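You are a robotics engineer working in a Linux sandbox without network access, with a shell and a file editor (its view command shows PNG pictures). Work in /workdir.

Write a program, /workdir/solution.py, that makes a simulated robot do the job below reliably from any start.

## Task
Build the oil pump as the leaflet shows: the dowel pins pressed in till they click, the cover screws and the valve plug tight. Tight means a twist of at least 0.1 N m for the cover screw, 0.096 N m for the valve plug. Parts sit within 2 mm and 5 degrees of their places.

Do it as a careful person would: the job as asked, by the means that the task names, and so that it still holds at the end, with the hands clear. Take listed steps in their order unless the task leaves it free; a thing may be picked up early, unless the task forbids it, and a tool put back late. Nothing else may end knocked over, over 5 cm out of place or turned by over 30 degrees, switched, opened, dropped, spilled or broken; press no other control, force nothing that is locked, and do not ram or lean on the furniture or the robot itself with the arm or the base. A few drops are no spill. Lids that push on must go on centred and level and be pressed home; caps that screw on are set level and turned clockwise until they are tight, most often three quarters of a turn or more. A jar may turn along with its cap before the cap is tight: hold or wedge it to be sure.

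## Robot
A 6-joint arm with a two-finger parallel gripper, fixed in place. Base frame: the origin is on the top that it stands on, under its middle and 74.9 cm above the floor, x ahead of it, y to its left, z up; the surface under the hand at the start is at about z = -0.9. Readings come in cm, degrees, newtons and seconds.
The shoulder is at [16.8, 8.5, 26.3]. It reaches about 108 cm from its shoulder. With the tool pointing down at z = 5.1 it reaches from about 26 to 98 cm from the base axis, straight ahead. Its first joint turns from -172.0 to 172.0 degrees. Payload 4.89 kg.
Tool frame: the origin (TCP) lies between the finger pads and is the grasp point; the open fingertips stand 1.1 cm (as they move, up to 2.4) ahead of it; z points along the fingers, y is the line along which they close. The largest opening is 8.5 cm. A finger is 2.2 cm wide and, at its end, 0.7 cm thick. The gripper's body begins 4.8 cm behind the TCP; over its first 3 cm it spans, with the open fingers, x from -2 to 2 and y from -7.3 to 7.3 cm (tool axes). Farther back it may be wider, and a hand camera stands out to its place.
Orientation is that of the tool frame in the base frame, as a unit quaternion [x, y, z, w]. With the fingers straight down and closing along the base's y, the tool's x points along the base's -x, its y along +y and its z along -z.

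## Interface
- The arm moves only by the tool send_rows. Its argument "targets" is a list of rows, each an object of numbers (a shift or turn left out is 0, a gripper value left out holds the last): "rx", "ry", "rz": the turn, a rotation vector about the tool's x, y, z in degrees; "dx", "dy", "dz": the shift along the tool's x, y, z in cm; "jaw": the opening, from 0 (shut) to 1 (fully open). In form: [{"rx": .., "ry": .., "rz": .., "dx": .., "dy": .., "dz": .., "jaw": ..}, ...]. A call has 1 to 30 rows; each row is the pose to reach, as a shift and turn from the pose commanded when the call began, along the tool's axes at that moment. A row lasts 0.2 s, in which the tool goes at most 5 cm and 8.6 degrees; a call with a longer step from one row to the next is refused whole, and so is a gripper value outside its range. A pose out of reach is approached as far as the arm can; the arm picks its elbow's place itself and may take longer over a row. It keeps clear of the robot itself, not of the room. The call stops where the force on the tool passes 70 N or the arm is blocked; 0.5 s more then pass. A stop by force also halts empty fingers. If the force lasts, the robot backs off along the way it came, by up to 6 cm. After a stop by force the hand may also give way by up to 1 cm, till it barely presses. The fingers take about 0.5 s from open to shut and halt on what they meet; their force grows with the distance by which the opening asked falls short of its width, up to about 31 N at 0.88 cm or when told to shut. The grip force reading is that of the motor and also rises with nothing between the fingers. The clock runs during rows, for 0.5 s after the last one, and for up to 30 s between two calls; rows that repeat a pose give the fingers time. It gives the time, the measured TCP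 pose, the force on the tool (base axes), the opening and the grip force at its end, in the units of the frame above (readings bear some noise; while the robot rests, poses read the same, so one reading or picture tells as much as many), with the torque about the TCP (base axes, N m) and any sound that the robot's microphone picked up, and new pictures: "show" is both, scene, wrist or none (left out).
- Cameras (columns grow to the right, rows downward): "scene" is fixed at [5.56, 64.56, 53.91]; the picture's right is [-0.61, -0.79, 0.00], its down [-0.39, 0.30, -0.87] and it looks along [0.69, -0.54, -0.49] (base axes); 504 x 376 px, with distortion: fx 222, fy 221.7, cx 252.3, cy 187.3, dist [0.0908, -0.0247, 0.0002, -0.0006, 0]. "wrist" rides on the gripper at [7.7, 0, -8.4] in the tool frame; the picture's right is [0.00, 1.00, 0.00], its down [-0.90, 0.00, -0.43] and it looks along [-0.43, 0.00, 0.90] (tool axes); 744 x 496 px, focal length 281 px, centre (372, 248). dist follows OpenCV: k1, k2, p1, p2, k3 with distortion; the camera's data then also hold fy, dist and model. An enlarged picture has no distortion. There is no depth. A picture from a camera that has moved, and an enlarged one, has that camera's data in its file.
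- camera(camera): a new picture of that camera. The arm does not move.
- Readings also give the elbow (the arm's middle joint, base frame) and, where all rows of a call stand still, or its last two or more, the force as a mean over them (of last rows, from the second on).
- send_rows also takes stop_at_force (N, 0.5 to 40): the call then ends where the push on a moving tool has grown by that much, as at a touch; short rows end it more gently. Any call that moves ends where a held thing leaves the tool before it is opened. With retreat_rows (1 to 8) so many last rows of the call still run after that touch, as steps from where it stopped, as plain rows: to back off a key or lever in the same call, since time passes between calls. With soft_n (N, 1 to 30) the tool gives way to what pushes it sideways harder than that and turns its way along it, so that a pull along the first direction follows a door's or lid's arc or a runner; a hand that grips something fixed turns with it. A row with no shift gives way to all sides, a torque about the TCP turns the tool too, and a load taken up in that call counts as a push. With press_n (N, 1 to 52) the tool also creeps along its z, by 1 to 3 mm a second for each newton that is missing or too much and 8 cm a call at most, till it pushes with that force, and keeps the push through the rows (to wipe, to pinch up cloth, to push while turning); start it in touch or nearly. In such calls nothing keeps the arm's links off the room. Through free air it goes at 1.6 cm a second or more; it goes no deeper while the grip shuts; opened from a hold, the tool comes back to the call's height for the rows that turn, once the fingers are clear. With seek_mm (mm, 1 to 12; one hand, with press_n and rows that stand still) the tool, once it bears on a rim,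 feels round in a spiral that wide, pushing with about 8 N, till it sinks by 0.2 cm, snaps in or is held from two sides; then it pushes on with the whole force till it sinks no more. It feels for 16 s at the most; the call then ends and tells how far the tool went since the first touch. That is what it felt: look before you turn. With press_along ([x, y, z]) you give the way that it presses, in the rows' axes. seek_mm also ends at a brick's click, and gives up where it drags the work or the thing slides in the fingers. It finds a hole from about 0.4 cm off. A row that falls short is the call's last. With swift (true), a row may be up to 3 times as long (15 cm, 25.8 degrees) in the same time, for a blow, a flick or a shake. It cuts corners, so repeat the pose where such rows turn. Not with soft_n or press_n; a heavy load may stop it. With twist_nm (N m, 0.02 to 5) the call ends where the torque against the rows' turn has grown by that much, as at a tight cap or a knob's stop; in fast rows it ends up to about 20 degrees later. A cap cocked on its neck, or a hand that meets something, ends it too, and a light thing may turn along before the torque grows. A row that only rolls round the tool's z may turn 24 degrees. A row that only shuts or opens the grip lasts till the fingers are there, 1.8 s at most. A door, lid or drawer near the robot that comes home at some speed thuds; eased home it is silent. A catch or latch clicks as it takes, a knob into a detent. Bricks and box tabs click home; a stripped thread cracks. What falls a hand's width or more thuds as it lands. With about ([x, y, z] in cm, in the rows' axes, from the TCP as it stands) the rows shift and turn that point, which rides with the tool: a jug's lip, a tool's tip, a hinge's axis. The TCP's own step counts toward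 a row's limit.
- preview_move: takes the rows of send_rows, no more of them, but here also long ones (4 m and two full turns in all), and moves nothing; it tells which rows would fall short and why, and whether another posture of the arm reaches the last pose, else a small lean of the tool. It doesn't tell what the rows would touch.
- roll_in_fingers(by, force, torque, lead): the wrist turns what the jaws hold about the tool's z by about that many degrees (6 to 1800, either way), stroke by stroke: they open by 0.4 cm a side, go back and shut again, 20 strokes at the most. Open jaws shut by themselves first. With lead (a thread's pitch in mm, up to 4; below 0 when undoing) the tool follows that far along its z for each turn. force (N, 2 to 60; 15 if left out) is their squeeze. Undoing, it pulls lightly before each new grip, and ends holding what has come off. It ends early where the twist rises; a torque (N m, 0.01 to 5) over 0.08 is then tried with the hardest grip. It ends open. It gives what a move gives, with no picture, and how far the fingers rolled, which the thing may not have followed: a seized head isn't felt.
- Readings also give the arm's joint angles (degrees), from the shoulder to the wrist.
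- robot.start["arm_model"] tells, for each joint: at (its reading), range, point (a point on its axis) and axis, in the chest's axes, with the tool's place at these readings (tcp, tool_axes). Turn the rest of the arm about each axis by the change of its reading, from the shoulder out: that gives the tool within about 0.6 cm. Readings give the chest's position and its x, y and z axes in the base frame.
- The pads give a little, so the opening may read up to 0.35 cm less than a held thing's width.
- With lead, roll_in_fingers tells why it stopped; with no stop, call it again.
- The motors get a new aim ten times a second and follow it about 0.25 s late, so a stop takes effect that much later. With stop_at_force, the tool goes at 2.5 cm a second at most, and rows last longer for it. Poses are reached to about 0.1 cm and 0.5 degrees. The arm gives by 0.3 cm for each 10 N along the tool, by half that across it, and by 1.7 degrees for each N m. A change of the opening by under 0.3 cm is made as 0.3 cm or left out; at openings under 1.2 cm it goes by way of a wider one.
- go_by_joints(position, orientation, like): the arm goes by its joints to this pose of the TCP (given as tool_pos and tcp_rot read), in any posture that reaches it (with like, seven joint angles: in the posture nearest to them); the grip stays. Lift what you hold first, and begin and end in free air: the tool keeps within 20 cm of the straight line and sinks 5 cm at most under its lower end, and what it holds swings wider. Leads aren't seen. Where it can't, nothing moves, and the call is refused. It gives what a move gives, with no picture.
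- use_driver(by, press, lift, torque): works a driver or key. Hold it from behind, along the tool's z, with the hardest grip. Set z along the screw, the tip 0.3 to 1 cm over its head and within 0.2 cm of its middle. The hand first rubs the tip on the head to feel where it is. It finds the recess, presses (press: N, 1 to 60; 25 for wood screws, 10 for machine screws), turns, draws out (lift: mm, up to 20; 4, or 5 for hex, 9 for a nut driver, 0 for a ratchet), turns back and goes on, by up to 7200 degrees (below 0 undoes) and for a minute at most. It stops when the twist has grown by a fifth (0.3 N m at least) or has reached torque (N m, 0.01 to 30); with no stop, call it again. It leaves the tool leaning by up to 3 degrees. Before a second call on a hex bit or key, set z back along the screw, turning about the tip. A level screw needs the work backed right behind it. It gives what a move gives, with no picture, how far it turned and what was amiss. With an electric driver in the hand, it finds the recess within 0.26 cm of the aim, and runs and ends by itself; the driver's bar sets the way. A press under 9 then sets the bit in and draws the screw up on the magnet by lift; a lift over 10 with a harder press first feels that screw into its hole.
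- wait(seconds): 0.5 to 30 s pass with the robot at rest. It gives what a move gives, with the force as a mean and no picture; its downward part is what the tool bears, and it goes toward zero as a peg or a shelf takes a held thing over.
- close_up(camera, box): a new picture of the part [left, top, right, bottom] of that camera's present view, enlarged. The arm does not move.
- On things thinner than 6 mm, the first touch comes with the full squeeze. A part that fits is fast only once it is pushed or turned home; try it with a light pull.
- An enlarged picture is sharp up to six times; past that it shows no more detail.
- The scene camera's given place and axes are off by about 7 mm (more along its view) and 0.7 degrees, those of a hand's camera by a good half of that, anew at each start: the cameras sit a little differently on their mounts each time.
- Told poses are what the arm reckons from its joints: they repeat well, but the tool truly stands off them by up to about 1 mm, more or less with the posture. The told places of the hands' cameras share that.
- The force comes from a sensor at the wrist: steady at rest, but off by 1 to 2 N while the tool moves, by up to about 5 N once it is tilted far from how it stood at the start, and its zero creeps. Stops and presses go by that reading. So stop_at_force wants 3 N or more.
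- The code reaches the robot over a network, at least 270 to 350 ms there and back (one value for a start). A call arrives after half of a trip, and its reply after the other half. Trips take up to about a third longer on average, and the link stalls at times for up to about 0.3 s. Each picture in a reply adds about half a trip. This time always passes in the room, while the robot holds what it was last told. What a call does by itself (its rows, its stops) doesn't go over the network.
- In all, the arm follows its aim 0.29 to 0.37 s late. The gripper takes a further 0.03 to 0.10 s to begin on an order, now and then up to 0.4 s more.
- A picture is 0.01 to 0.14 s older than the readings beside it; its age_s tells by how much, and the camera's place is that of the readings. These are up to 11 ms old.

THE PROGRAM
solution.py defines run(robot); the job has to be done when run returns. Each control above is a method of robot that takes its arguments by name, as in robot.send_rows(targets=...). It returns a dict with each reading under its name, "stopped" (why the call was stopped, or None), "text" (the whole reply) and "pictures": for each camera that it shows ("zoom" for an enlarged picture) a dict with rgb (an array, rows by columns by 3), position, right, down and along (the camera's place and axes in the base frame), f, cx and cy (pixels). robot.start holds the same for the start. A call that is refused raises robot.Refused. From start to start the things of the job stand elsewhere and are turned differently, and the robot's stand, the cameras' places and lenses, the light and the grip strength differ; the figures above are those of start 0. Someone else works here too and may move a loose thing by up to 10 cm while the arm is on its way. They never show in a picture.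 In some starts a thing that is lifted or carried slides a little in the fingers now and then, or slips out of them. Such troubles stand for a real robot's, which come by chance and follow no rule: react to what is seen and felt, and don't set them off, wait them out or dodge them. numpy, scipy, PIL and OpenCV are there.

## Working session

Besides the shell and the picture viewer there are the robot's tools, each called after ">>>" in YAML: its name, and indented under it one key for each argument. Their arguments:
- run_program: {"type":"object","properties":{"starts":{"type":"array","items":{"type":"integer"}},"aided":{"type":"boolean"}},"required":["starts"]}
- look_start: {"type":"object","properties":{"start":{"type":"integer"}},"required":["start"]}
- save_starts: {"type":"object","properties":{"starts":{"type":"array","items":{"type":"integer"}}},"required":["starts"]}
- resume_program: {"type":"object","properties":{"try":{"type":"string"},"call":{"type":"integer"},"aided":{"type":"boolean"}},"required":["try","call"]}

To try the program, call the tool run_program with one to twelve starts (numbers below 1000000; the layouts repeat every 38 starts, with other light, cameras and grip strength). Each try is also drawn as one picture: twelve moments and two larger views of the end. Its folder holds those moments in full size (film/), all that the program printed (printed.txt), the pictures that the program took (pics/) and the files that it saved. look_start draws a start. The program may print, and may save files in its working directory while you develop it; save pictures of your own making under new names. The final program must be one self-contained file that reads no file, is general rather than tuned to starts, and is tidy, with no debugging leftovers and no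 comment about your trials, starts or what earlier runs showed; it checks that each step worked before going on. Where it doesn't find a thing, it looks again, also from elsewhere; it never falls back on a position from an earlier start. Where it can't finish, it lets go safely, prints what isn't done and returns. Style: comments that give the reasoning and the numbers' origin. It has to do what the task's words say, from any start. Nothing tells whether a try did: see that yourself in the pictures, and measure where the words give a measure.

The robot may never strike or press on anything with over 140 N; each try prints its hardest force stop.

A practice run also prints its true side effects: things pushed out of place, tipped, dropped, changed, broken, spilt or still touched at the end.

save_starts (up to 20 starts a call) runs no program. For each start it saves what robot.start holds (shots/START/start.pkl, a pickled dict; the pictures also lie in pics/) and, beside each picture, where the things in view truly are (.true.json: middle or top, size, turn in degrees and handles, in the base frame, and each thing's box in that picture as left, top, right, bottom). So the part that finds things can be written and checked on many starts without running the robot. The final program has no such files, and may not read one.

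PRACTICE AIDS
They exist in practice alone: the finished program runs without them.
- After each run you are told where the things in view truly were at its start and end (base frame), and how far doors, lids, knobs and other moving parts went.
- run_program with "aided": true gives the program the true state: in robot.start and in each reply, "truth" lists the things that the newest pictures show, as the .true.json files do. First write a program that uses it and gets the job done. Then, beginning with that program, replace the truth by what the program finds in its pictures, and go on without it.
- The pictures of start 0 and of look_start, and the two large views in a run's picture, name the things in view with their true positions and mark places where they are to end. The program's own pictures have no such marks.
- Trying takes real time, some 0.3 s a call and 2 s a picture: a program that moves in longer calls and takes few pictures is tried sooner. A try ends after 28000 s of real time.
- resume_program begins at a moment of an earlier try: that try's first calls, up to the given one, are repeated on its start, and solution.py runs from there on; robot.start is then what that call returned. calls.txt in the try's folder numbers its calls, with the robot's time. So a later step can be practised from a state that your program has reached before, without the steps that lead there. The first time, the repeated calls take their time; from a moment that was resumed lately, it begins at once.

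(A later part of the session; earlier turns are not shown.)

```bash
cd /workdir && cat src/70_handle.py
```

```text
# ------------------------------------------------------------------------------------------------
# Taking, carrying and inserting
# ------------------------------------------------------------------------------------------------

# Where a part lands on its hole's rim, it is tried so far (ahead, aside, turned) from there; first
# along the line of sight, in which a picture tells least.
SECOND_TRIES = ((0.13, 0, 1.5), (-0.13, 0, -1.5), (0, 0.13, -3), (0, -0.13, 3),
                (0.27, 0, 0), (-0.27, 0, 0))
WIDTH_ERROR = 0.3  # the pads give, so the opening reads up to this much off a held thing's width


def hands_round(position, tilt=0.0):
    return np.array([hand_down(position, yaw, tilt) for yaw in range(0, 360, 15)])


class Handler:
    """Takes things, lays them down where they are easier to take, and puts them into holes."""

    def __init__(self, scout):
        self.scout, self.rover, self.bench = scout, scout.rover, scout.bench
        self.arm = scout.rover.arm

    def take(self, kind, seat):
        """Ends holding a thing of the kind in a way that serves at the seat. A thing that cannot be
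        taken so where it lies is first brought into the open."""
        near = None
        for _ in range(16):
            thing = self.scout.find(kind, near)
            near = place_of(thing.pose)
            if not self.scout.locate(thing):
                self.bench.forget(thing)
                continue
            planner = Planner(self.rover, thing)
            if grasp := planner.for_seat(seat):
                return self.grasp(*grasp)
            grasp = kind is DRIVER and planner.for_seat(self.driver_seat())
            if grasp := grasp or planner.anyhow() or planner.pinch():
                self.grasp(*grasp)
                self.put_down()
            elif stroke := planner.stroke():
                self.draw_out(thing, stroke)
            else:
                self.make_room(thing)
        raise Lost(f"the {kind.name} cannot be taken the right way round")

    def offset_of(self, shape, pose, view=None):
        """How far from its known place a shape shows, which is the arm's error in this posture;
        exactly zero if it does not show."""
        view = view or self.rover.close_view(place_of(pose), 3 * shape.size + 2)
        seen = refine(shape, [view], pose, SHIFT_FREEDOM, stiffness=ONE_VIEW)
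        return place_of(seen - pose) if agreement(shape, [view], seen) > 0.3 else np.zeros(3)

    def reach_round(self, thing, tool, opening):
        """Lowers the open fingers round a thing, and gives the tool pose as corrected by a last
        look from just above. If that look fails again and again, the thing is merely hidden."""
        thing.tried += (tool,)
        sunk = thing.corners()[:, 2].max() - carried(tool, fingertips(opening))[:, 2].min()
        self.rover.approach(moved(tool, (sunk + 0.7) * UP), opening)
        offset = self.offset_of(thing.shape, thing.pose)
        if not offset.any() and len(thing.tried) < 3:
            raise Setback(f"the {thing.kind.name} is no longer seen in its place")
        tool = moved(tool, offset)
        if self.arm.feel(tool, 5, step=0.3):
            if apart(self.arm.pose, tool) > 0.3:
                raise Setback(f"the fingers met something beside the {thing.kind.name}")
            self.arm.go(moved(tool, 0.1 * UP))
        return tool

    def grasp(self, tool, hold):
        arm, thing = self.arm, hold.thing
        tool = self.reach_round(thing, tool, hold.opening)
        arm.set_jaws(0)
        if abs(arm.opening - hold.width) > WIDTH_ERROR:
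            arm.set_jaws(hold.opening)
            raise Setback(f"the jaws did not close on the {thing.kind.name}")
        hold.inner = moved(hold.inner, place_of(inverse(arm.pose) @ tool) * (1, 0, 1))
        self.rover.hold, thing.sunk_to = hold, None
        arm.lift(1.5)
        self.check_hold()
        return thing

    def draw_out(self, thing, path):
        """Strokes a thing out of a corner. By the arm's give, 0.2 cm too deep is a light press."""
        arm = self.arm
        self.rover.approach(moved(path[0], 5 * UP))
        first, *rest = moved(np.array(path), self.offset_of(thing.shape, thing.pose) - 0.2 * UP)
        if arm.feel(moved(first, 0.5 * UP), 5, step=0.5):
            raise Setback(f"the fingers met something beside the {thing.kind.name}")
        arm.follow(straight(arm.aim, first, 0.15) + [first])
        arm.follow(rest)
        thing.pose = moved(thing.pose, place_of(rest[-1] - first) * (0.4, 0.4, 0))
        arm.lift(3)

    def make_room(self, thing):
        """Takes away a loose part that keeps the fingers from the thing."""
        others = {other: apart(other.pose, thing.pose) for other in self.bench.all(*WANTED)}
        for other in sorted(others, key=others.get):
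            if other is thing or other.fitted or other.kind is DRIVER or others[other] > 9:
                continue
            if not self.scout.locate(other):
                return self.bench.forget(other)
            if grasp := Planner(self.rover, other).anyhow():
                self.grasp(*grasp)
                return self.lay_down()
        raise Setback(f"the fingers find no room at the {thing.kind.name}")

    def check_hold(self):
        if abs(self.arm.opening - self.rover.hold.width) > WIDTH_ERROR:
            raise Setback(f"the {self.rover.hold.thing.kind.name} has slipped")

    def look_in_hand(self):
        """Measures how the thing sits in the fingers; gives the picture of what lies beyond."""
        hold, kind = self.rover.hold, self.rover.hold.thing.kind
        view = self.rover.close_view(place_of(self.arm.pose @ hold.inner), 3 * kind.shape.size + 6)
        merit, pose = in_fingers(kind, view, self.arm.pose, hold.inner)
        if merit < 0.8 * LIKELY:  # the fingers hide some of it
            raise Setback(f"the {kind.name} sits oddly in the fingers")
        hold.inner = inverse(self.arm.pose) @ pose
        self.rover.mask_load(view)
        return view

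    def let_go(self):
        """Opens the jaws and lifts them clear."""
        hold, arm = self.rover.hold, self.arm
        if hold:
            hold.thing.pose, hold.thing.tried, self.rover.hold = arm.pose @ hold.inner, (), None
        if arm.squeezes:
            arm.set_jaws(opening_for(arm.opening, RELEASE_SLACK))
        arm.lift(3)

    def free_spots(self):
        """Bare places on the bench among the parts and well within reach, the roomiest first. The
        place that a held thing came from does not count as bare, since it did not serve."""
        points = grid(self.scout.work_area, (41, 33), 1)
        bare = self.bench.terrain(1.0).height(points) < self.bench.floor + 0.1
        merit = (np.minimum(ndimage.distance_transform_edt(bare), 11)
                 - 0.2 * np.abs(length((points - SHOULDER)[..., :2]) - 56))
        among = np.s_[12:-11, 12:-11]  # the grid's margin only serves to measure the room
        return [points[among][spot] for spot in peaks(merit[among], 9, 0)]

    def lay_down(self):
        """Puts the held thing on a free place: on end if it can stand, or else lying. It falls the
        last few millimetres only if the fingertips stand out beyond it at every tilt."""
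        with suppress(Setback):
            self.look_in_hand()
        hold, kind = self.rover.hold, self.rover.hold.thing.kind
        attitudes = []  # costs are in degrees off a resting pose; a fall of 1 mm counts as 30
        for tilt in range(-62, 63):
            hand = hand_down((0, 0, 0), 0, tilt)
            slant = angle_between(axis_of(hand @ hold.inner), UP)
            slants = (slant, 180 - slant) if kind.flips else (slant,)
            cost = min(abs(way - rest) + 8 * (rest > 0) for way in slants for rest in kind.tilts)
            height = -carried(hand @ hold.inner, kind.shape.corners)[:, 2].min()
            fall = max(-carried(hand, fingertips(hold.width))[:, 2].min() - height - 0.1, 0)
            attitudes.append((cost + 0.05 * abs(tilt) + 300 * fall, tilt, height + fall))
        terrain = self.rover.terrain(1.0)
        for (_, tilt, height), spot in itertools.product(sorted(attitudes), self.free_spots()[:3]):
            tools = hands_round(spot + height * UP, tilt)
            free = terrain.clearance(tools, hold.width + RELEASE_SLACK) > -0.15
            for tool in sorted(self.by_ease(tools[free]),
                               key=lambda tool: awkwardness(tool @ hold.inner, terrain)):
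                with suppress(NoWay):
                    self.rover.approach(moved(tool, 1.5 * UP))
                    self.arm.feel(moved(tool, -0.5 * UP), 3, step=0.1)
                    return self.let_go()
        raise Setback(f"there is no place to lay the {kind.name} down")

    def by_ease(self, tools):
        """The tool poses, first those far from the joints' limits and near the present posture."""
        ways = np.nan_to_num(np.abs(joints_for(tools) - joints_for(self.arm.aim)))
        return tools[np.argsort(ways.max(-1, initial=0) / 1000 - comfort(tools))]

    def driver_seat(self):
        stand = self.bench.pose_of(STAND)
        place = carried(stand, (0, 0, STAND_HEIGHT - STAND_DEPTH + DRIVER_TIP))
        return Seat(level(place, self.scout.driver_yaw), entry=STAND_DEPTH, shortfall=0.3,
                    mark=(STAND.shape, stand), force=6, same_turn=True)

    def put_down(self):
        """The screwdriver goes into its stand, anything else onto the bench. The stand's hole has
        2 degrees of play, by which the hand leans outward where it would be too near the base."""
        if self.rover.hold.thing.kind is not DRIVER:
            return self.lay_down()
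        self.scout.follow_stand()
        seat = self.driver_seat()
        if not reachable(moved(seat.pose, -0.3 * UP) @ inverse(self.rover.hold.inner)):
            outward = heading(place_of(seat.pose) - SHOULDER) - self.scout.driver_yaw
            pivot = shift(z=STAND_DEPTH / 2 - DRIVER_TIP)
            seat.pose = seat.pose @ pivot @ turn(polar(2, outward + 90)) @ inverse(pivot)
        self.insert(seat)
        return self.let_go()

    def line_up(self, seat):
        """Brings the held thing over its seat; gives the tool pose that would seat it."""
        hold, terrain = self.rover.hold, self.rover.terrain(0.1)
        yaws = np.arange(0, 360, hold.thing.kind.period or 12)
        poses = np.array([seat.pose @ turn(UP, yaw) for yaw in yaws])
        lenient = replace(seat, shortfall=seat.shortfall + 0.15)  # no grasp is quite as planned
        for _ in range(4):
            tools = poses @ inverse(hold.inner)
            merits = ease_of_seating(tools, lenient, terrain, hold.width)
            merits += 0.3 * alike(tools, self.arm.pose) + 9 * seat.same_turn * (yaws == 0)
            for k in np.argsort(-merits)[:np.isfinite(merits).sum()]:
                with suppress(NoWay):
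                    self.rover.approach(moved(tools[k], (seat.entry + 0.9) * UP))
                    break
            else:
                break
            self.check_hold()
            offset = self.offset_of(*seat.mark, self.look_in_hand())
            tool = moved(poses[k], offset) @ inverse(hold.inner)
            if apart(tool, tools[k]) < 0.4 and turned_by(tool, tools[k]) < 5:
                return tool
        raise Setback(f"the {hold.thing.kind.name} cannot be seated as it is held")

    def insert(self, seat):
        """Lowers the held thing into its seat and keeps hold of it. The fingers stop short of the
        seat's rim, because jaws that open while they bear on an edge can wedge hard against it."""
        arm, hold, terrain = self.arm, self.rover.hold, self.rover.terrain(0.1)
        openings = hold.width + np.linspace(0, RELEASE_SLACK, 3)
        for ahead, aside, yaw in (0, 0, 0), *SECOND_TRIES:
            tool = self.line_up(seat)
            way = unit(np.cross(tool[:3, 1], UP))
            tool = moved(tool, ahead * way + aside * np.cross(UP, way))
            tool = tool @ hold.inner @ turn(UP, yaw) @ inverse(hold.inner)
            room = min(terrain.clearance(tool, opening)[0] for opening in openings) - RELEASE_GAP
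            arm.go(moved(tool, (seat.entry + 0.3) * UP), step=0.5)
            deepest = moved(tool, np.clip(-room, -0.15, seat.shortfall + 0.1) * UP)
            touched = arm.feel(deepest, seat.force)
            self.check_hold()
            if not touched or (place_of(arm.pose) - place_of(tool))[2] < seat.shortfall + 0.2:
                return
            arm.go(moved(tool, (seat.entry + 0.9) * UP), step=0.5)
        raise Setback(f"the {hold.thing.kind.name} does not go in")

    def press_on(self, thing, force):
        """Pushes straight down on a thing's highest point with the shut fingertips."""
        point = max(thing.corners(), key=lambda corner: corner[2])
        tools = hands_round(point + (fingertip(0) + 0.6) * UP)
        self.rover.approach(self.by_ease(tools)[0])
        self.arm.feel(moved(self.arm.aim, -3.5 * UP), force, step=0.12)
        self.arm.lift(3)

    def recover(self):
        """Frees the hand after a setback. What has fallen is first looked for right below."""
        arm = self.arm
        for put_down in self.put_down, self.put_down, self.lay_down, self.lay_down:
            if self.rover.hold and arm.squeezes:
                with suppress(*MISHAPS):
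                    arm.lift(3)
                    put_down()
        if hold := self.rover.hold:
            if arm.squeezes:
                raise Lost(f"the {hold.thing.kind.name} cannot be laid down")
            hold.thing.pose = arm.pose @ hold.inner
            fall = max(self.rover.terrain(0).gap(hold.thing.corners()), 0)
            hold.thing.pose, self.rover.hold = moved(hold.thing.pose, -fall * UP), None
        with suppress(Setback):
            self.let_go()
```

```bash
cd /workdir && cat src/00_head.py src/10_arm.py
```

```text
"""Builds the oil pump in the leaflet's order: outer rotor, inner rotor, two dowel pins, cover,
three cover screws, relief plunger, relief spring, valve plug.

Only the hand camera is used, since the room's camera may stand metres away. Its mount is
calibrated on the pump body. Every thing is found by fitting an edge model to several pictures,
and every grasp and path is checked against what was found. Lengths are in cm, angles in degrees,
forces in N. The sizes of the parts and of the hand were measured in enlarged pictures.
"""
import functools
import itertools
from contextlib import suppress
from dataclasses import dataclass, replace

import cv2
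import numpy as np
from numpy.lib.stride_tricks import sliding_window_view
from scipy import ndimage
from scipy.optimize import least_squares
from scipy.spatial import ConvexHull
from scipy.spatial.transform import Rotation


class Setback(Exception):
    """A step did not work out; whoever catches this looks again and tries anew."""


class NoWay(Setback):
    """The arm cannot get to a pose; it has not moved."""


class Lost(Exception):
    """The job cannot be finished."""


# What is worth another try: a fit to pictures that show nothing useful can fail outright.
MISHAPS = Setback, ValueError, cv2.error


# ------------------------------------------------------------------------------------------------
# Geometry. A pose is a 4 x 4 matrix in the base frame.
# ------------------------------------------------------------------------------------------------

X, Y, UP = np.eye(3)


def length(v):
    return np.linalg.norm(v, axis=-1)


def dot(a, b):
    return (a * b).sum(-1)


def unit(v):
    v = np.asarray(v, float)
    return v / np.maximum(length(v), 1e-12)[..., None]


def polar(radius, angle, z=0.0):
    return np.array([radius * np.cos(np.radians(angle)), radius * np.sin(np.radians(angle)), z])


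def heading(v):
    return float(np.degrees(np.arctan2(v[1], v[0])))


def angle_between(a, b):
    return float(np.degrees(np.arccos(np.clip(unit(a) @ unit(b), -1, 1))))


def wrap(angle, period=360.0):
    return (angle + period / 2) % period - period / 2


def frame(position=(0, 0, 0), rotation=None):
    pose = np.eye(4)
    pose[:3, 3] = position
    if rotation is not None:
        pose[:3, :3] = rotation
    return pose


def shift(x=0.0, y=0.0, z=0.0):
    return frame((x, y, z))


def turn(axis, angle=1.0):
    """A turn about an axis; without an angle, by the axis' length as in a rotation vector."""
    return frame(rotation=cv2.Rodrigues(np.radians(np.asarray(axis, float) * angle))[0])


def turn_vector(pose):
    return np.degrees(Rotation.from_matrix(pose[:3, :3]).as_rotvec())


def inverse(pose):
    return frame(-pose[:3, :3].T @ pose[:3, 3], pose[:3, :3].T)


def place_of(pose):
    return pose[..., :3, 3]


def axis_of(pose):
    return pose[..., :3, 2]


def carried(pose, points):
    """The points of a frame in the frame above it; several poses give several sets of points."""
    origin = place_of(pose) if pose.ndim == 2 else place_of(pose)[:, None]
    return np.asarray(points, float) @ np.swapaxes(pose[..., :3, :3], -1, -2) + origin


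def grid(origin, reach, step):
    """Rows and columns of points within reach (x, y) of a frame's origin, in its plane."""
    xs, ys = np.meshgrid(*(np.arange(-far, far, step) for far in reach))
    return carried(origin, np.dstack([xs, ys, 0 * xs]))


def apart(a, b):
    return length(place_of(a) - place_of(b))


def turned_by(a, b):
    return length(turn_vector(inverse(a) @ b))


def moved(pose, by):
    """The pose shifted along the base's axes."""
    return frame(by) @ pose


def level(position, yaw):
    return frame(position) @ turn(UP, yaw)


def hand_down(position, yaw, tilt=0.0):
    """Fingers down, with the camera's side toward yaw; a positive tilt raises that side."""
    return level(position, yaw) @ turn(X, 180) @ turn(Y, tilt)


def blend(a, b, share):
    """The pose that lies this share of the straight way from a to b."""
    rotation = a @ turn(turn_vector(inverse(a) @ b), share)
    return frame(place_of(a) + share * (place_of(b) - place_of(a)), rotation[:3, :3])


def straight(a, b, step=4.0, step_angle=7.0):
    """Poses from a to b, without a; the default steps keep under a row's 5 cm and 8.6 degrees."""
    count = int(np.ceil(max(1, apart(a, b) / step, turned_by(a, b) / step_angle)))
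    return [blend(a, b, (i + 1) / count) for i in range(count)]


# ------------------------------------------------------------------------------------------------
# The arm and the hand
# ------------------------------------------------------------------------------------------------

# The lengths are those of robot.start["arm_model"]. The ranges keep a few degrees inside the true
# ones, off the wrist's singular postures, and under the 159 degrees at which the elbow is halted.
SHOULDER = np.array([6.0, 0.0, 26.3])
UPPER_ARM, FOREARM, SIDE_STEP, WRIST_LINK, HAND_LENGTH = 42.5, 39.22, 13.4, 10.0, 24.21
JOINT_RANGES = np.array([(-165, 165), (-90, 107), (10, 157.5), (-60, 268), (20, 160), (-171, 171)])
# The hand camera in the tool frame, as its pictures tell it, and the gripper's sizes.
CAMERA = frame((7.725, -0.036, -8.472), np.c_[Y, (-0.90274, 0, -0.43019), (-0.43019, 0, 0.90274)])
FULL_OPENING = 8.5
PAD_WIDTH, PAD_LENGTH = 2.2, 3.75
ROW_KEYS = "dx", "dy", "dz", "rx", "ry", "rz"


def joints_for(poses, ranges=JOINT_RANGES):
    """The joint angles for tool poses, in the posture of the start; NaN where out of reach."""
    axis = axis_of(poses)
    wrist = place_of(poses) - HAND_LENGTH * axis - SHOULDER
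    with np.errstate(invalid="ignore"):
        pan = np.arctan2(wrist @ Y, wrist @ X) - np.arcsin(SIDE_STEP / length(wrist[..., :2]))
        ahead = np.stack([np.cos(pan), np.sin(pan), 0 * pan], -1)
        pitch = np.arctan2(-dot(axis, ahead), -axis @ UP)
        link = ahead * np.cos(pitch)[..., None] - UP * np.sin(pitch)[..., None]
        out, up = dot(wrist - WRIST_LINK * link, ahead), (wrist - WRIST_LINK * link) @ UP
        elbow = np.arccos((out ** 2 + up ** 2 - UPPER_ARM ** 2 - FOREARM ** 2)
                          / (2 * UPPER_ARM * FOREARM))
        lean = np.arctan2(out, up) - np.arctan2(FOREARM * np.sin(elbow),
                                                UPPER_ARM + FOREARM * np.cos(elbow))
        swivel = np.arccos(dot(axis, np.cross(UP, ahead)))
        roll = np.arctan2(dot(link, poses[..., :3, 1]), -dot(link, poses[..., :3, 0]))
        joints = np.degrees(np.stack([pan, lean, elbow, lean + elbow - pitch, swivel, roll], -1))
        within = ((joints >= ranges[:, 0]) & (joints <= ranges[:, 1])).all(-1)
    return np.where(within[..., None], joints, np.nan)


def pose_for(joints):
    pan, lean, elbow, wrist, swivel, roll = joints
    return (level(SHOULDER, pan) @ turn(Y, lean) @ shift(z=UPPER_ARM) @ turn(Y, elbow)
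            @ shift(z=FOREARM) @ turn(Y, -wrist) @ shift(WRIST_LINK, SIDE_STEP)
            @ turn(X, 90 - swivel) @ turn(Y, 180) @ turn(UP, roll) @ shift(z=HAND_LENGTH))


def reachable(poses):
    return ~np.isnan(joints_for(poses)[..., 0])


def arm_points(joints):
    """Points on the undersides of balls, 6.8 cm in radius, that enclose the arm's links."""
    pan, lean, elbow, wrist = np.radians(joints.T[:4, :, None])
    ahead = np.cos(pan) * X + np.sin(pan) * Y
    upper, fore, link = (size * (np.sin(angle) * ahead + np.cos(angle) * UP) for size, angle in (
        (UPPER_ARM, lean), (FOREARM, lean + elbow), (WRIST_LINK, lean + elbow - wrist + np.pi / 2)))
    side = SIDE_STEP * np.cross(UP, ahead)
    centres = [start + share * way
               for start, way, count in ((side, upper, 7), (upper, fore, 7),
                                         (upper + fore, side, 3), (upper + fore + side, link, 3))
               for share in np.linspace(0, 1, count)]
    ball = [polar(6.8 * np.cos(dip), angle, -6.8 * np.sin(dip))
            for dip, step in ((0, 30), (0.5, 30), (1, 45), (np.pi / 2, 360))
            for angle in range(0, 360, step)]
    return (SHOULDER + np.stack(centres, 1)[:, :, None] + ball).reshape(len(joints), -1, 3)


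def fingertip(opening):
    """How far the fingertips stand ahead of the TCP: they swing on links 5.715 cm long."""
    return np.sqrt(5.715 ** 2 - (opening / 2 - 0.52) ** 2) - 3.26


def fingertips(opening):
    """Points along the front edges of the two pads."""
    return np.array(list(itertools.product(np.linspace(-0.5, 0.5, 19) * PAD_WIDTH,
                                           (-opening / 2, opening / 2), [fingertip(opening)])))


def hand_parts(opening):
    """The hand as convex prisms along the tool's x: (outline in y and z, from x, to x). The pads
    are exact; what lies behind them is drawn ever more amply."""
    tip = np.array([opening / 2, fingertip(opening)])
    bend = (3.06, -8.38) + polar(3.21, 29.5 - np.degrees(np.arcsin((tip[0] - 0.52) / 5.715)))[:2]
    pad = tip + [(0, 0), (0.7, 0), (0.7, -PAD_LENGTH), (0, -PAD_LENGTH)]
    bracket = tip + [(0.7, -0.6), (1.15, -0.6), (1.35, -0.9), (1.35, -4), (0.7, -4)]
    links = np.vstack([tip + [(0.1, -3.8), (1.4, -3.8), (3.05, -4.5)],
                       bend + [(0.8, 0.4), (0.8, -0.8)], [(3.7, -9.5), (0.6, -8.4)]])
    inner_link = np.array([(tip[0] - 0.3, -3.9), (tip[0] + 1.7, -3.9), (2.3, -8), (0.5, -8)])
    finger = (pad, PAD_WIDTH / 2), (bracket, 0.75), (links, 1.45), (inner_link, 2.1)
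    palm = rectangle(8, 5, (0, -7.2)), -2.2, 2.2
    camera = rectangle(4.2, 5.6, (0, -10.2)), -6.2, 10.5
    body = rectangle(8.4, 12, (0, -14.5)), -4.2, 4.2
    return [(outline * (side, 1), -x, x) for outline, x in finger for side in (1, -1)] + [
        palm, camera, body]


def prism(outline, xs):
    return np.vstack([np.c_[np.full(len(outline), x), outline] for x in xs])


@functools.lru_cache(maxsize=None)
def hand_points(opening, coarse=False):
    """Points all over the hand, set more closely on the fingers; or its corners only."""
    points = [fingertips(opening)]
    for outline, low, high in hand_parts(opening):
        if coarse:
            points.append(prism(outline, (low, high)))
            continue
        step = 0.55 if high < 1.2 else 0.8 if high < 2 else 1.7
        rim = np.vstack([np.linspace(a, b, int(length(b - a) / step) + 1, endpoint=False)
                         for a, b in zip(outline, np.roll(outline, 1, 0))])
        points.append(prism(rim, np.linspace(low, high, round((high - low) / step) + 1)))
        if step > 0.55:
            inner = [rim[::k] + share * (rim.mean(0) - rim[::k])
                     for k, share in ((2, 0.35), (4, 0.7))]
            points.append(prism(np.vstack(inner), (low, high)))
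    return np.vstack(points)


class Arm:
    """Moves the arm by poses. Rows count from the pose last commanded, which is tracked as aim."""

    def __init__(self, robot):
        self.robot = robot
        self.sounds, self.told_to_shut = "", False
        self.note(robot.start)
        self.aim = self.pose

    def call(self, control, **arguments):
        try:
            return getattr(self.robot, control)(**arguments)
        except self.robot.Refused as refusal:
            raise NoWay(f"{control} was refused: {refusal}") from refusal

    def note(self, reply):
        self.reply = reply
        self.pose = frame(reply["tool_pos"], Rotation.from_quat(reply["tcp_rot"]).as_matrix())
        self.opening, self.twist = reply["opening"], reply["wrist_torque"][2]
        self.sounds += str(reply.get("heard") or "")

    @property
    def squeezes(self):
        return self.told_to_shut and self.opening > 0.3

    def rows(self, poses):
        """A rotation vector flips at half a turn; the rows carry it on beyond that instead."""
        rows, last = [], np.zeros(3)
        for step in inverse(self.aim) @ poses:
            vector = turn_vector(step)
            last = min(vector, vector - 360 * unit(vector), key=lambda way: length(way - last))
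            rows.append(dict(zip(ROW_KEYS, np.r_[place_of(step), last].tolist())))
        return rows

    def follow(self, poses, opening=None, **stops):
        """Goes through the poses; gives the reason if that ended early."""
        jaw = {}
        if opening is not None:
            jaw, self.told_to_shut = {"jaw": min(float(opening) / FULL_OPENING, 1)}, opening == 0
        for first in range(0, len(poses), 30):
            part = poses[first:first + 30]
            rows = [row | jaw for row in self.rows(part)]
            self.note(self.call("send_rows", targets=rows, **stops))
            fell_short = "out of reach" in self.reply["text"]
            ended = "out of reach" if fell_short else self.reply["stopped"]
            self.aim = self.pose if ended else part[-1]
            if ended:
                return ended
        return None

    def glide(self, poses, opening=None):
        """Moves through free air. At rest there, the reading tells the commanded pose to within
        the motors' steps of about 1 mm, so half of a small difference goes into aim."""
        ended = self.follow(poses + poses[-1:], opening)
        if ended:
            raise Setback(f"a move ended early: {ended}")
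        self.aim = blend(self.aim, self.pose, 1.0 if apart(self.aim, self.pose) > 0.13 else 0.5)

    def go(self, pose, step=4.0):
        self.glide(straight(self.aim, pose, step))

    def lift(self, height):
        self.go(raised(self.aim, height), step=1.0)

    def feel(self, pose, force, step=0.15):
        """Creeps toward the pose; true if something touched on the way."""
        ended = self.follow(straight(self.aim, pose, step) + [pose], stop_at_force=force)
        if ended and "force" not in ended:
            raise Setback(f"a move ended early: {ended}")
        return bool(ended)

    def set_jaws(self, opening):
        self.follow([self.aim], opening)

    def roll(self, angle, opening=None, sink=0.0, step=20.0, **stops):
        """Sets the jaws, then turns about the fingers' axis while going so far along it."""
        if opening is not None:
            self.set_jaws(opening)
        shares = np.r_[np.linspace(0, 1, int(np.ceil(abs(angle) / step)) + 1)[1:], 1, 1]
        return self.follow([self.aim @ level(share * sink * UP, share * angle) for share in shares],
                           **stops)

    def drive(self, angle, torque):
        """Works a held screwdriver, pressing as for machine screws; gives the turn and the stop."""
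        self.note(self.call("use_driver", by=angle, press=10, lift=4, torque=torque))
        self.aim = self.pose
        return self.reply.get("turned") or 0.0, self.reply["stopped"] or ""

    def ease_off(self):
        """Brings a joint that a stop or the screwdriver has left outside its range back into it."""
        joints = joints_for(self.aim, JOINT_RANGES + (-20, 20))
        if not reachable(self.aim) and np.isfinite(joints).all():
            self.go(pose_for(np.clip(joints, *(JOINT_RANGES + (0.5, -0.5)).T)))

    def would_reach(self, poses):
        """Asks the robot itself, which alone knows where the arm would meet its own body."""
        picks = np.unique(np.linspace(len(poses) - 1, 0, 30).astype(int))
        try:
            reply = self.call("preview_move", targets=self.rows([poses[i] for i in picks]))
        except NoWay:
            return False
        return "would fall short" not in reply["text"]


def raised(pose, height):
    """The pose lifted; at the rim of the arm's reach it is also drawn toward the middle of that."""
    offset = (place_of(pose) - SHOULDER) * (1, 1, 0)
    inward = unit(offset) * np.sign(55 - length(offset))
    tries = [moved(pose, height * (UP + slant * inward)) for slant in (0, 0.1, 0.2, 0.35, 0.6)]
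    return tries[int(np.argmax(reachable(np.array(tries))))]


# ------------------------------------------------------------------------------------------------
# Keeping clear of things
# ------------------------------------------------------------------------------------------------

TRAVEL_ROOM, TRAVEL_HEIGHT = 2.0, 1.6  # left round and over every thing while the hand travels


class Terrain:
    """The height of whatever stands on the bench, on a grid of 1 mm, each solid widened by room."""

    CELLS = 1150  # to each side of the base: a little more than the arm reaches

    def __init__(self, floor, solids, room):
        self.grid = np.full((2 * self.CELLS,) * 2, floor, np.float32)
        for points in sorted(solids, key=lambda solid: solid[:, 2].max()):
            outline = cv2.convexHull(np.int32((points[:, :2] * 10 + self.CELLS) * 16))
            top = float(points[:, 2].max())
            cv2.fillConvexPoly(self.grid, outline, top, shift=4)
            if room:
                cv2.polylines(self.grid, [outline], True, top, round(20 * room), shift=4)

    def height(self, points):
        cells = np.rint(points[..., :2] * 10).astype(np.int32) + self.CELLS
        cells = np.clip(cells, 0, 2 * self.CELLS - 1)
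        return self.grid[cells[..., 1], cells[..., 0]]

    def gap(self, points):
        return (points[..., 2] - self.height(points)).min(-1)

    def clearance(self, poses, opening, load=(), coarse=False):
        """For each tool pose, how far the hand, its load and the arm stay above everything; minus
        infinity where the pose is out of reach. The coarse check is quick, but too hopeful."""
        poses = np.reshape(poses, (-1, 4, 4))
        joints = joints_for(poses)
        within = np.flatnonzero(~np.isnan(joints[:, 0]))
        points = np.vstack([hand_points(round(opening, 1), coarse), *load])
        gaps = np.full(len(poses), -np.inf)
        for some in np.array_split(within, len(within) * len(points) // 50000 + 1):
            gaps[some] = self.gap(carried(poses[some], points))
            if len(some) and not coarse:
                gaps[some] = np.minimum(gaps[some], self.gap(arm_points(joints[some])))
        return gaps


def sweep(start, goal):
    """Poses along the straight way in joint space, which keeps every joint in its range. Where
    that way sags, it is lifted."""
    first, last = joints_for(start), joints_for(goal)
    if np.isnan([first, last]).any():
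        return None
    count = 1
    while True:
        shares = np.linspace(0, 1, count + 1)
        poses = np.array([pose_for(first + share * (last - first)) for share in shares])
        poses[:, 2, 3] = np.maximum(poses[:, 2, 3], np.interp(shares, (0, 1), poses[[0, -1], 2, 3]))
        excess = max(max(apart(a, b) / 4.2, turned_by(a, b) / 7.8)  # a little under a row's limits
                     for a, b in zip(poses, poses[1:]))
        if excess <= 1:
            return list(poses[1:])
        count = int(np.ceil(count * excess))


def upright(pose):
    """A pose high up with the fingers straight down, but with the same pan and roll. Here the hand
    can roll without its camera meeting the arm."""
    pan, *_, roll = np.nan_to_num(joints_for(pose))
    return pose_for((pan, 10, 100, 110, 90, roll))


def route(start, goal, terrain, opening, load=()):
    """Straight up, across at the least height that clears everything, straight down.

    Nothing on the bench overhangs, so going up from a free pose and down to one is free too."""
    points = np.vstack([hand_points(round(opening, 1)), *load])
    lows = [carried(pose, points)[:, 2].min() for pose in (start, goal)]
    for height in min(lows) + np.arange(0, 46, 2.5):
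        up, over = (raised(pose, max(0, height - low)) for pose, low in zip((start, goal), lows))
        across = sweep(up, over)
        if across is None:
            continue
        between = [blend(a, b, 0.5) for a, b in zip([up] + across, across)]
        if terrain.clearance([up] + across + between, opening, load).min() > TRAVEL_HEIGHT - 0.2:
            return ((straight(start, up, 3) if height > lows[0] else []) + across
                    + (straight(over, goal, 3) if height > lows[1] else []))
    return None
```

```bash
cd /workdir && cat src/40_things.py; ls runs | tail -50
```

```text
# ------------------------------------------------------------------------------------------------
# The things of the job
# ------------------------------------------------------------------------------------------------

# The pump's frame: the origin is the pocket's middle on the top face, x points to the valve tower.
SCREW_HOLES = [polar(3.8, angle) for angle in (90, 215, 325)]
DOWEL_HOLES = [polar(3.6, angle) for angle in (25, 155)]
SHAFT = np.array([0.282, 0.0, 0.0])
VALVE_MOUTH = np.array([8.077, 0.0, 0.787])
DUCT_CORNERS = (4.8, 2.0), (6.4, 2.0), (6.9, -2.2), (4.9, -3.0)  # where it meets body and tower
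PUMP_HEIGHT, PLATE_TOP, COVER_THICKNESS = 6.02, -5.22, 0.63
STAND_HEIGHT, STAND_DEPTH, DRIVER_TIP = 4.2, 3.31, 4.75
LEAFLET_LEAN = 28.0


@dataclass(frozen=True)
class Grip:
    """A stretch of a part's axis by which it can be held, and its width there."""
    width: float
    low: float
    high: float
    flats: tuple = ()  # headings in the part's frame along which the jaws may close; none if round
    by_ends: bool = False  # end to end instead: low and high then span the end faces


@dataclass(eq=False)
class Kind:
    name: str
    shape: Shape
    period: float = 0.0    # of its symmetry about its own z; 0 if it is round
    flips: bool = False    # whether its two ends are alike
    grips: tuple = ()      # the best first
    tilts: tuple = (0,)    # of its axis when it rests on something flat
    odd_tilts: tuple = ()  # the same when it leans on something or has fallen
    tints: tuple = (-9, 9)  # the range of log(blue / red) in its colour, against the bench's


@dataclass(eq=False)
class Thing:
    kind: Kind
    pose: np.ndarray
    fitted: bool = False
    tried: tuple = ()  # tool poses of the grasps made on it where it now is
    sunk_to: float = None  # the height in its own frame below which it is hidden in a hole

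    @property
    def shape(self):
        return self.kind.shape if self.sunk_to is None else self.kind.shape.above(self.sunk_to)

    def corners(self):
        return carried(self.pose, self.kind.shape.corners)

    def covers(self, spot, margin):
        outline = cv2.convexHull(np.float32(self.corners()[:, :2]))
        return cv2.pointPolygonTest(outline, spot[:2].tolist(), True) > -margin

    def solids(self):
        return [carried(self.pose, solid) for solid in self.kind.shape.solids]


def flange_outline():
    """The pump's face and the cover: straight sides between round bosses at the holes."""
    points = np.vstack([circle(0.95, hole) for hole in SCREW_HOLES + DOWEL_HOLES] + [circle(3.51)])
    return points[ConvexHull(points).vertices]


def outer_lobes(widened=0.0):
    """The outer rotor's bore: a circle into which five round lobes stand."""
    off = np.radians(wrap(np.arange(0, 360, 3), 72))
    square = (0.926 - widened) ** 2 - (2.221 * np.sin(off)) ** 2
    to_lobe = np.where(square > 0, 2.221 * np.cos(off) - np.sqrt(np.abs(square)), np.inf)
    return circle(1, count=120) * np.minimum(1.914 + widened, to_lobe)[:, None]


def inner_lobes():
    """The inner rotor's four lobes, as the first terms of a Fourier series."""
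    angles = np.linspace(0, 2 * np.pi, 96, endpoint=False)
    radii = 1.204 - 0.289 * np.cos(4 * angles) + 0.052 * np.cos(8 * angles)
    return circle(1, count=96) * radii[:, None]


def bevelled(outline, bottom, top, bevel):
    return [(bottom, outline), (top - bevel, outline), (top, inset(outline, bevel))]


def with_pump_holes(shape):
    shape.hole((0, 0), 0, 2.533, 0.11).hole(VALVE_MOUTH, VALVE_MOUTH[2], 0.74, 0.144)
    for hole in SCREW_HOLES:
        shape.hole(hole, 0, 0.307, 0.11)
    for hole in DOWEL_HOLES:
        shape.hole(hole, 0, 0.418, 0.11)
    return shape


def pump_face_shape():
    """The sharp edges at the pump's top, on which the camera is calibrated."""
    shape = Shape(0.08).loft([(-0.075, flange_outline()), (0, inset(flange_outline(), 0.075))])
    return with_pump_holes(shape.turned([(0.687, 1.4), (0.787, 1.3)], centre=VALVE_MOUTH))


def pump_shape():
    plate = rectangle(18.97, 12.5, (2.285, 0.25))
    shape = Shape(0.2).loft(bevelled(plate, -PUMP_HEIGHT, PLATE_TOP, 0.145), cornered=True)
    for bolt in itertools.product((-6.11, 10.68), (-4.9, 5.4)):
        shape.turned([(PLATE_TOP, 0.8), (-5.1, 0.8)], centre=bolt)
        shape.turned([(-5.1, 0.55), (-4.65, 0.55)], centre=bolt)
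    shape.loft(bevelled(flange_outline(), PLATE_TOP, 0, 0.075))
    tower = [(PLATE_TOP, 1.7), (-4.4, 1.4), (0.687, 1.4), (0.787, 1.3)]
    shape.turned(tower, [1, 0, 1, 1], VALVE_MOUTH)
    for duct in rectangle(3.6, 2.2, (5.2, 0)), rectangle(1.8, 1.5, (5.3, -1.7)):
        shape.loft([(PLATE_TOP, duct), (-2.2, duct)], [0, 0.3])
    return with_pump_holes(shape)


def cover_shape():
    """The origin is on the underside, under the knob that takes the shaft's end."""
    shape = Shape(0.15).loft(bevelled(flange_outline() - SHAFT[:2], 0, COVER_THICKNESS, 0.08))
    shape.turned([(COVER_THICKNESS, 1.39), (2.65, 1.39), (2.85, 1.19)])
    for holes, radius in (SCREW_HOLES, 0.35), (DOWEL_HOLES, 0.45):
        for hole in holes:
            shape.hole(hole - SHAFT, COVER_THICKNESS, radius, 0.08)
    return shape


def driver_shape():
    """The origin is near the handle's collar, and the tip points down."""
    section = circle(1, count=48)  # the handle's section is a rounded square, a little oblong
    section = section / (np.abs(section) ** 2.73).sum(1)[:, None] ** (1 / 2.73) * (1.029, 0.971)
    profile = [(-0.45, 1.19), (-0.2, 1.34), (0.1, 1.34), (0.635, 1.243), (1.3, 1.49), (2.1, 1.625),
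               (3.0, 1.652), (3.85, 1.646), (4.25, 1.477), (4.48, 1.12), (4.63, 0.6)]
    colour_changes = [z in (0.635, 3.85) for z, _ in profile]
    shape = Shape(0.12).loft([(z, radius * section) for z, radius in profile], colour_changes)
    return shape.turned([(-4.75, 0.1), (-4.2, 0.3), (-0.45, 0.3)], [0, 0, 0])


def leaflet_shape():
    """An A3 sheet that leans back; the origin is the middle of its lower edge."""
    return Shape(1.0).loft([(z, rectangle(42, 0.3, (0, z * np.tan(np.radians(LEAFLET_LEAN)))))
                            for z in np.linspace(0, 26.5, 19)], [1] + 17 * [0] + [1])


def block_shape(size_x, size_y, height, holes):
    shape = Shape(0.2).loft(bevelled(rectangle(size_x, size_y), 0, height, 0.08), cornered=True)
    for x, y, radius in holes:
        shape.hole((x, y), height, radius, 0.07)
    return shape


PUMP_FACE = pump_face_shape()
TOWER_TOP = PUMP_FACE.above(0.5)
PUMP = Kind("pump body", pump_shape(), 360)
LEAFLET = Kind("leaflet", leaflet_shape(), 360)
TUB = Kind("grease tub", Shape(1.0).turned([(0, 9), (13, 9)]))
STAND = Kind("screwdriver stand", block_shape(9, 9, STAND_HEIGHT, [(0, 0, 0.37)]), 90)
ROTOR_BLOCK = Kind("rotor block", block_shape(16, 10, 2.88, [(4, 0, 0.637)]), 360)
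SCREW_BLOCK = Kind("screw block", block_shape(20, 10, 1.7, [
    (-7.5, 2.5, 0.424), (-2.5, 2.5, 0.424), (2.5, 2.5, 0.73), (7.5, 2.5, 0.626),
    (-7.5, -2.5, 0.3), (-2.5, -2.5, 0.3), (2.5, -2.5, 0.3), (7.5, -2.5, 0.765)]), 360)

STEEL, BRASS, BLUE = (-0.15, 0.55), (-9, -0.2), (0.8, 9)
OUTER_ROTOR = Kind(
    "outer rotor",
    Shape(0.15).turned([(-1.174, 2.4), (-1.074, 2.5), (1.074, 2.5), (1.174, 2.4)])
    .loft([(1.094, outer_lobes()), (1.174, outer_lobes(0.08))], hollow=True),
    72, True, (Grip(5.0, -1.07, 1.07),), (0,), (12, 24, 36, 90))
INNER_ROTOR = Kind(
    "inner rotor",
    Shape(0.1).turned([(-2.8, 0.452), (-2.6, 0.6), (-1.17, 0.6)], [1, 0, 1])
    .turned([(1.17, 0.6), (2.6, 0.6), (2.8, 0.452)], [1, 0, 1])
    .loft([(-1.17, inset(inner_lobes(), 0.1))] + bevelled(inner_lobes(), -1.07, 1.17, 0.1)),
    90, True, (Grip(1.2, 1.3, 2.6), Grip(5.6, -0.45, 0.45, by_ends=True)),
    (0, 90), (30, 46, 60, 74), STEEL)
DOWEL = Kind(
    "dowel pin",
    Shape(0.07).turned([(-1.11, 0.277), (-0.91, 0.385), (0.91, 0.385), (1.11, 0.277)],
                       [1, 0, 0, 1]),
    0, True, (Grip(0.77, -0.91, 0.91), Grip(2.22, -0.27, 0.27, by_ends=True)),
    (90,), (0, 35, 50, 63, 76), STEEL)
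COVER = Kind("cover", cover_shape(), 360, False, (Grip(2.8, 0.9, 2.65),), (0,), (8, 16, 24))
SCREW = Kind(
    "cover screw",
    Shape(0.07).turned([(-1.1, 0.18), (-1.0, 0.28), (0.69, 0.28)], [0.5, 0, 0])
    .turned([(0.69, 0.536), (0.973, 0.536), (1.1, 0.435)], [1, 0, 0.5]).drawn(circle(0.3), 1.1),
    0, False, (Grip(1.06, 0.69, 0.97), Grip(0.56, -1.0, 0.6), Grip(2.2, -0.18, 0.18, by_ends=True)),
    (80,), (0, 35, 51, 66, 94, 108, 124, 140, 180), BRASS)
PLUNGER = Kind(
    "relief plunger",
    Shape(0.07).turned([(-1.0, 0.58), (-0.856, 0.7), (-0.47, 0.7), (0.47, 0.7), (0.856, 0.7),
                        (1.0, 0.58)], [1, 0.3, 1, 1, 0.3, 1]),
    0, True, (Grip(1.4, -0.85, 0.85), Grip(2.0, -0.55, 0.55, by_ends=True)),
    (0, 90), (25, 45, 68), STEEL)
SPRING = Kind(
    "relief spring",
    Shape(0.07).turned([(-1.05, 0.54), (-0.99, 0.59), (0.99, 0.59), (1.05, 0.54)], [0, 0, 0, 0])
    .drawn(circle(0.41), 1.05),
    0, True, (Grip(1.18, -1.0, 1.0), Grip(2.1, -0.55, 0.55, by_ends=True)),
    (0, 90), (25, 45, 68), BLUE)
PLUG = Kind(
    "valve plug",
    Shape(0.09).turned([(-1.03, 0.68), (-0.93, 0.78), (-0.278, 0.78)], [1, 0, 0])
    .turned([(-0.278, 1.15), (-0.05, 1.15)])
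    .loft(bevelled(circle(1.1, count=6), -0.05, 1.03, 0.06), cornered=True),
    60, False, (Grip(1.9, 0.05, 0.97, tuple(range(30, 360, 60))),
                Grip(2.1, 0.05, 0.97),  # off its flats, the jaws turn it as they close
                Grip(1.56, -0.93, -0.4), Grip(2.06, -0.65, 0.65, by_ends=True)),
    (0, 93), (25, 50, 72, 120, 180), BRASS)
DRIVER = Kind(
    "screwdriver", driver_shape(),
    180, False, (Grip(3.2, 2.4, 3.2, (90, 270)), Grip(3.4, 2.0, 3.6)),
    (88,), (35, 50, 64, 76, 100, 115))

WANTED = {OUTER_ROTOR: 1, INNER_ROTOR: 1, DOWEL: 2, COVER: 1, SCREW: 3, PLUNGER: 1, SPRING: 1,
          PLUG: 1, DRIVER: 1}


class Bench:
    """What has been found on the bench."""

    # The plate that the arm stands on, raised on its pedestal.
    ARM_BASE = np.c_[rectangle(38, 25, (-1, 0)), np.full(4, 10.5)]

    def __init__(self):
        self.clear()

    def clear(self):
        self.floor = 0.0    # the arm stands on the bench, so its top is within 1 cm of this
        self.unseen = 28.0  # the height up to which things may stand that have not been found yet
        self.things = []

    def all(self, *kinds):
        return [thing for thing in self.things if thing.kind in kinds]

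    def loose(self, kind):
        return [thing for thing in self.all(kind) if not thing.fitted]

    def nearest(self, kind, pose):
        return min(self.all(kind), key=lambda thing: apart(thing.pose, pose))

    def add(self, kind, pose):
        self.things.append(Thing(kind, pose))
        return self.things[-1]

    def forget(self, *things):
        self.things = [thing for thing in self.things if thing not in things]

    def pose_of(self, kind):
        return self.all(kind)[0].pose

    @property
    def pump(self):
        return self.pose_of(PUMP)

    def is_bare_face(self, kind, pose):
        """The pump's face, with the cover's outline and holes, looks like a cover sunk in it."""
        return kind is COVER and apart(pose, self.pump @ frame(SHAFT - COVER_THICKNESS * UP)) < 0.3

    def terrain(self, room, without=()):
        solids = [self.ARM_BASE]
        for thing in self.things:
            if thing.kind is LEAFLET:  # it is light and known less well, and its easel is behind it
                around = np.c_[rectangle(3, 7, (0, 2)), np.full(4, 1.0)]
                solids += [carried(thing.pose, np.vstack(solid[:, None] + around))
                           for solid in LEAFLET.shape.solids]
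            elif thing not in without:
                solids += thing.solids()
        if room == TRAVEL_ROOM:  # anywhere but within the 26 cm that the shoulder sweeps
            solids += [np.array([SHOULDER * X + polar(radius, azimuth + side, self.unseen)
                                 for radius in (26, 130) for side in (0, 20)])
                       for azimuth in range(0, 360, 20)]
        return Terrain(self.floor, solids, room)


058_start24358
058_start24591
058_start26973
058_start27452
058_start46755
058_start47501
058_start48073
058_start53917
058_start56224
058_start592543
059_start26973
060_start157703
060_start163106
060_start179046
060_start260818
060_start432793
060_start559843
060_start652942
060_start731379
060_start741571
060_start814809
060_start901534
060_start971039
061_start135385
061_start183687
061_start228340
061_start232530
061_start297540
061_start485373
061_start701105
061_start722724
061_start775411
061_start924166
061_start929009
061_start975604
062_start114908
062_start124204
062_start147265
062_start191462
062_start296359
062_start412734
062_start553502
062_start631351
062_start713457
062_start718546
062_start986872
063_start114908
064_start114908
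065_start114908
066_start114908
```

```bash
cd /workdir && ls runs/062_start114908; cat runs/062_start114908/printed.txt; sed -n 440,470p runs/062_start114908/calls.txt | cut -c1-200; wc -l runs/062_start114908/calls.txt; cat mk.sh; ls src dev | head -150
```

```text
calls.txt
film
film.png
pics
printed.txt
solution.py
setting cover screw 1: the cover screw is not seen in its place
The pump is built.
440 674.9 s send_rows
441 679.1 s send_rows
442 679.6 s close_up
443 682.2 s send_rows
444 683.5 s send_rows
445 685.1 s send_rows
446 685.6 s preview_move
447 690.8 s send_rows
448 692.8 s send_rows
449 693.1 s close_up
450 695.3 s send_rows
451 698.0 s send_rows
452 699.4 s send_rows
453 701.1 s send_rows
454 701.6 s preview_move
455 703.6 s send_rows
456 704.0 s close_up
457 704.7 s preview_move
458 708.0 s send_rows
459 708.5 s close_up
460 709.1 s preview_move
461 711.6 s send_rows
462 712.0 s close_up
463 714.1 s send_rows
464 714.6 s preview_move
465 715.9 s send_rows
466 716.3 s close_up
467 716.9 s preview_move
468 719.3 s send_rows
469 719.7 s close_up
470 720.2 s preview_move
918 runs/062_start114908/calls.txt
cd /workdir; cat src/*.py $(for f in "$@"; do echo exp/$f.py; done) > solution.py; python3 -c "exec(open('solution.py').read())"
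dev:
c2.py
d1.py
d2.py
e1.py
ed.py
final_candidate_1.py
final_candidate_2.py
g1.py
g2.py
g3.py
h1.py
h2.py
h3.py
h4.py
h5.py
h6.py
hand2.py
layouts.py
laytest.py
laytest2.py
lib.py
lint.py
m1.py
m10.py
m11.py
m12.py
m13.py
m2.py
m3.py
m4.py
m5.py
m6.py
m7.py
m8.py
m9.py
meas.py
mock.py
p1.py
p2.py
p3.py
p4.py
p5.py
q1.py
q2.py
q3.py
s1.py
s2.py
s3.py
s4.py
s5.py
s6.py
s7.py
s8.py
s9.py
sum.sh
v1.py
v2.py
v3.py
x0.npy
z1.py
z2.py
z3.py
z4.py
z5.py

src:
00_head.py
10_arm.py
20_shapes.py
30_vision.py
40_things.py
50_scout.py
52_match.py
55_survey.py
60_grasp.py
70_handle.py
80_build.py
```

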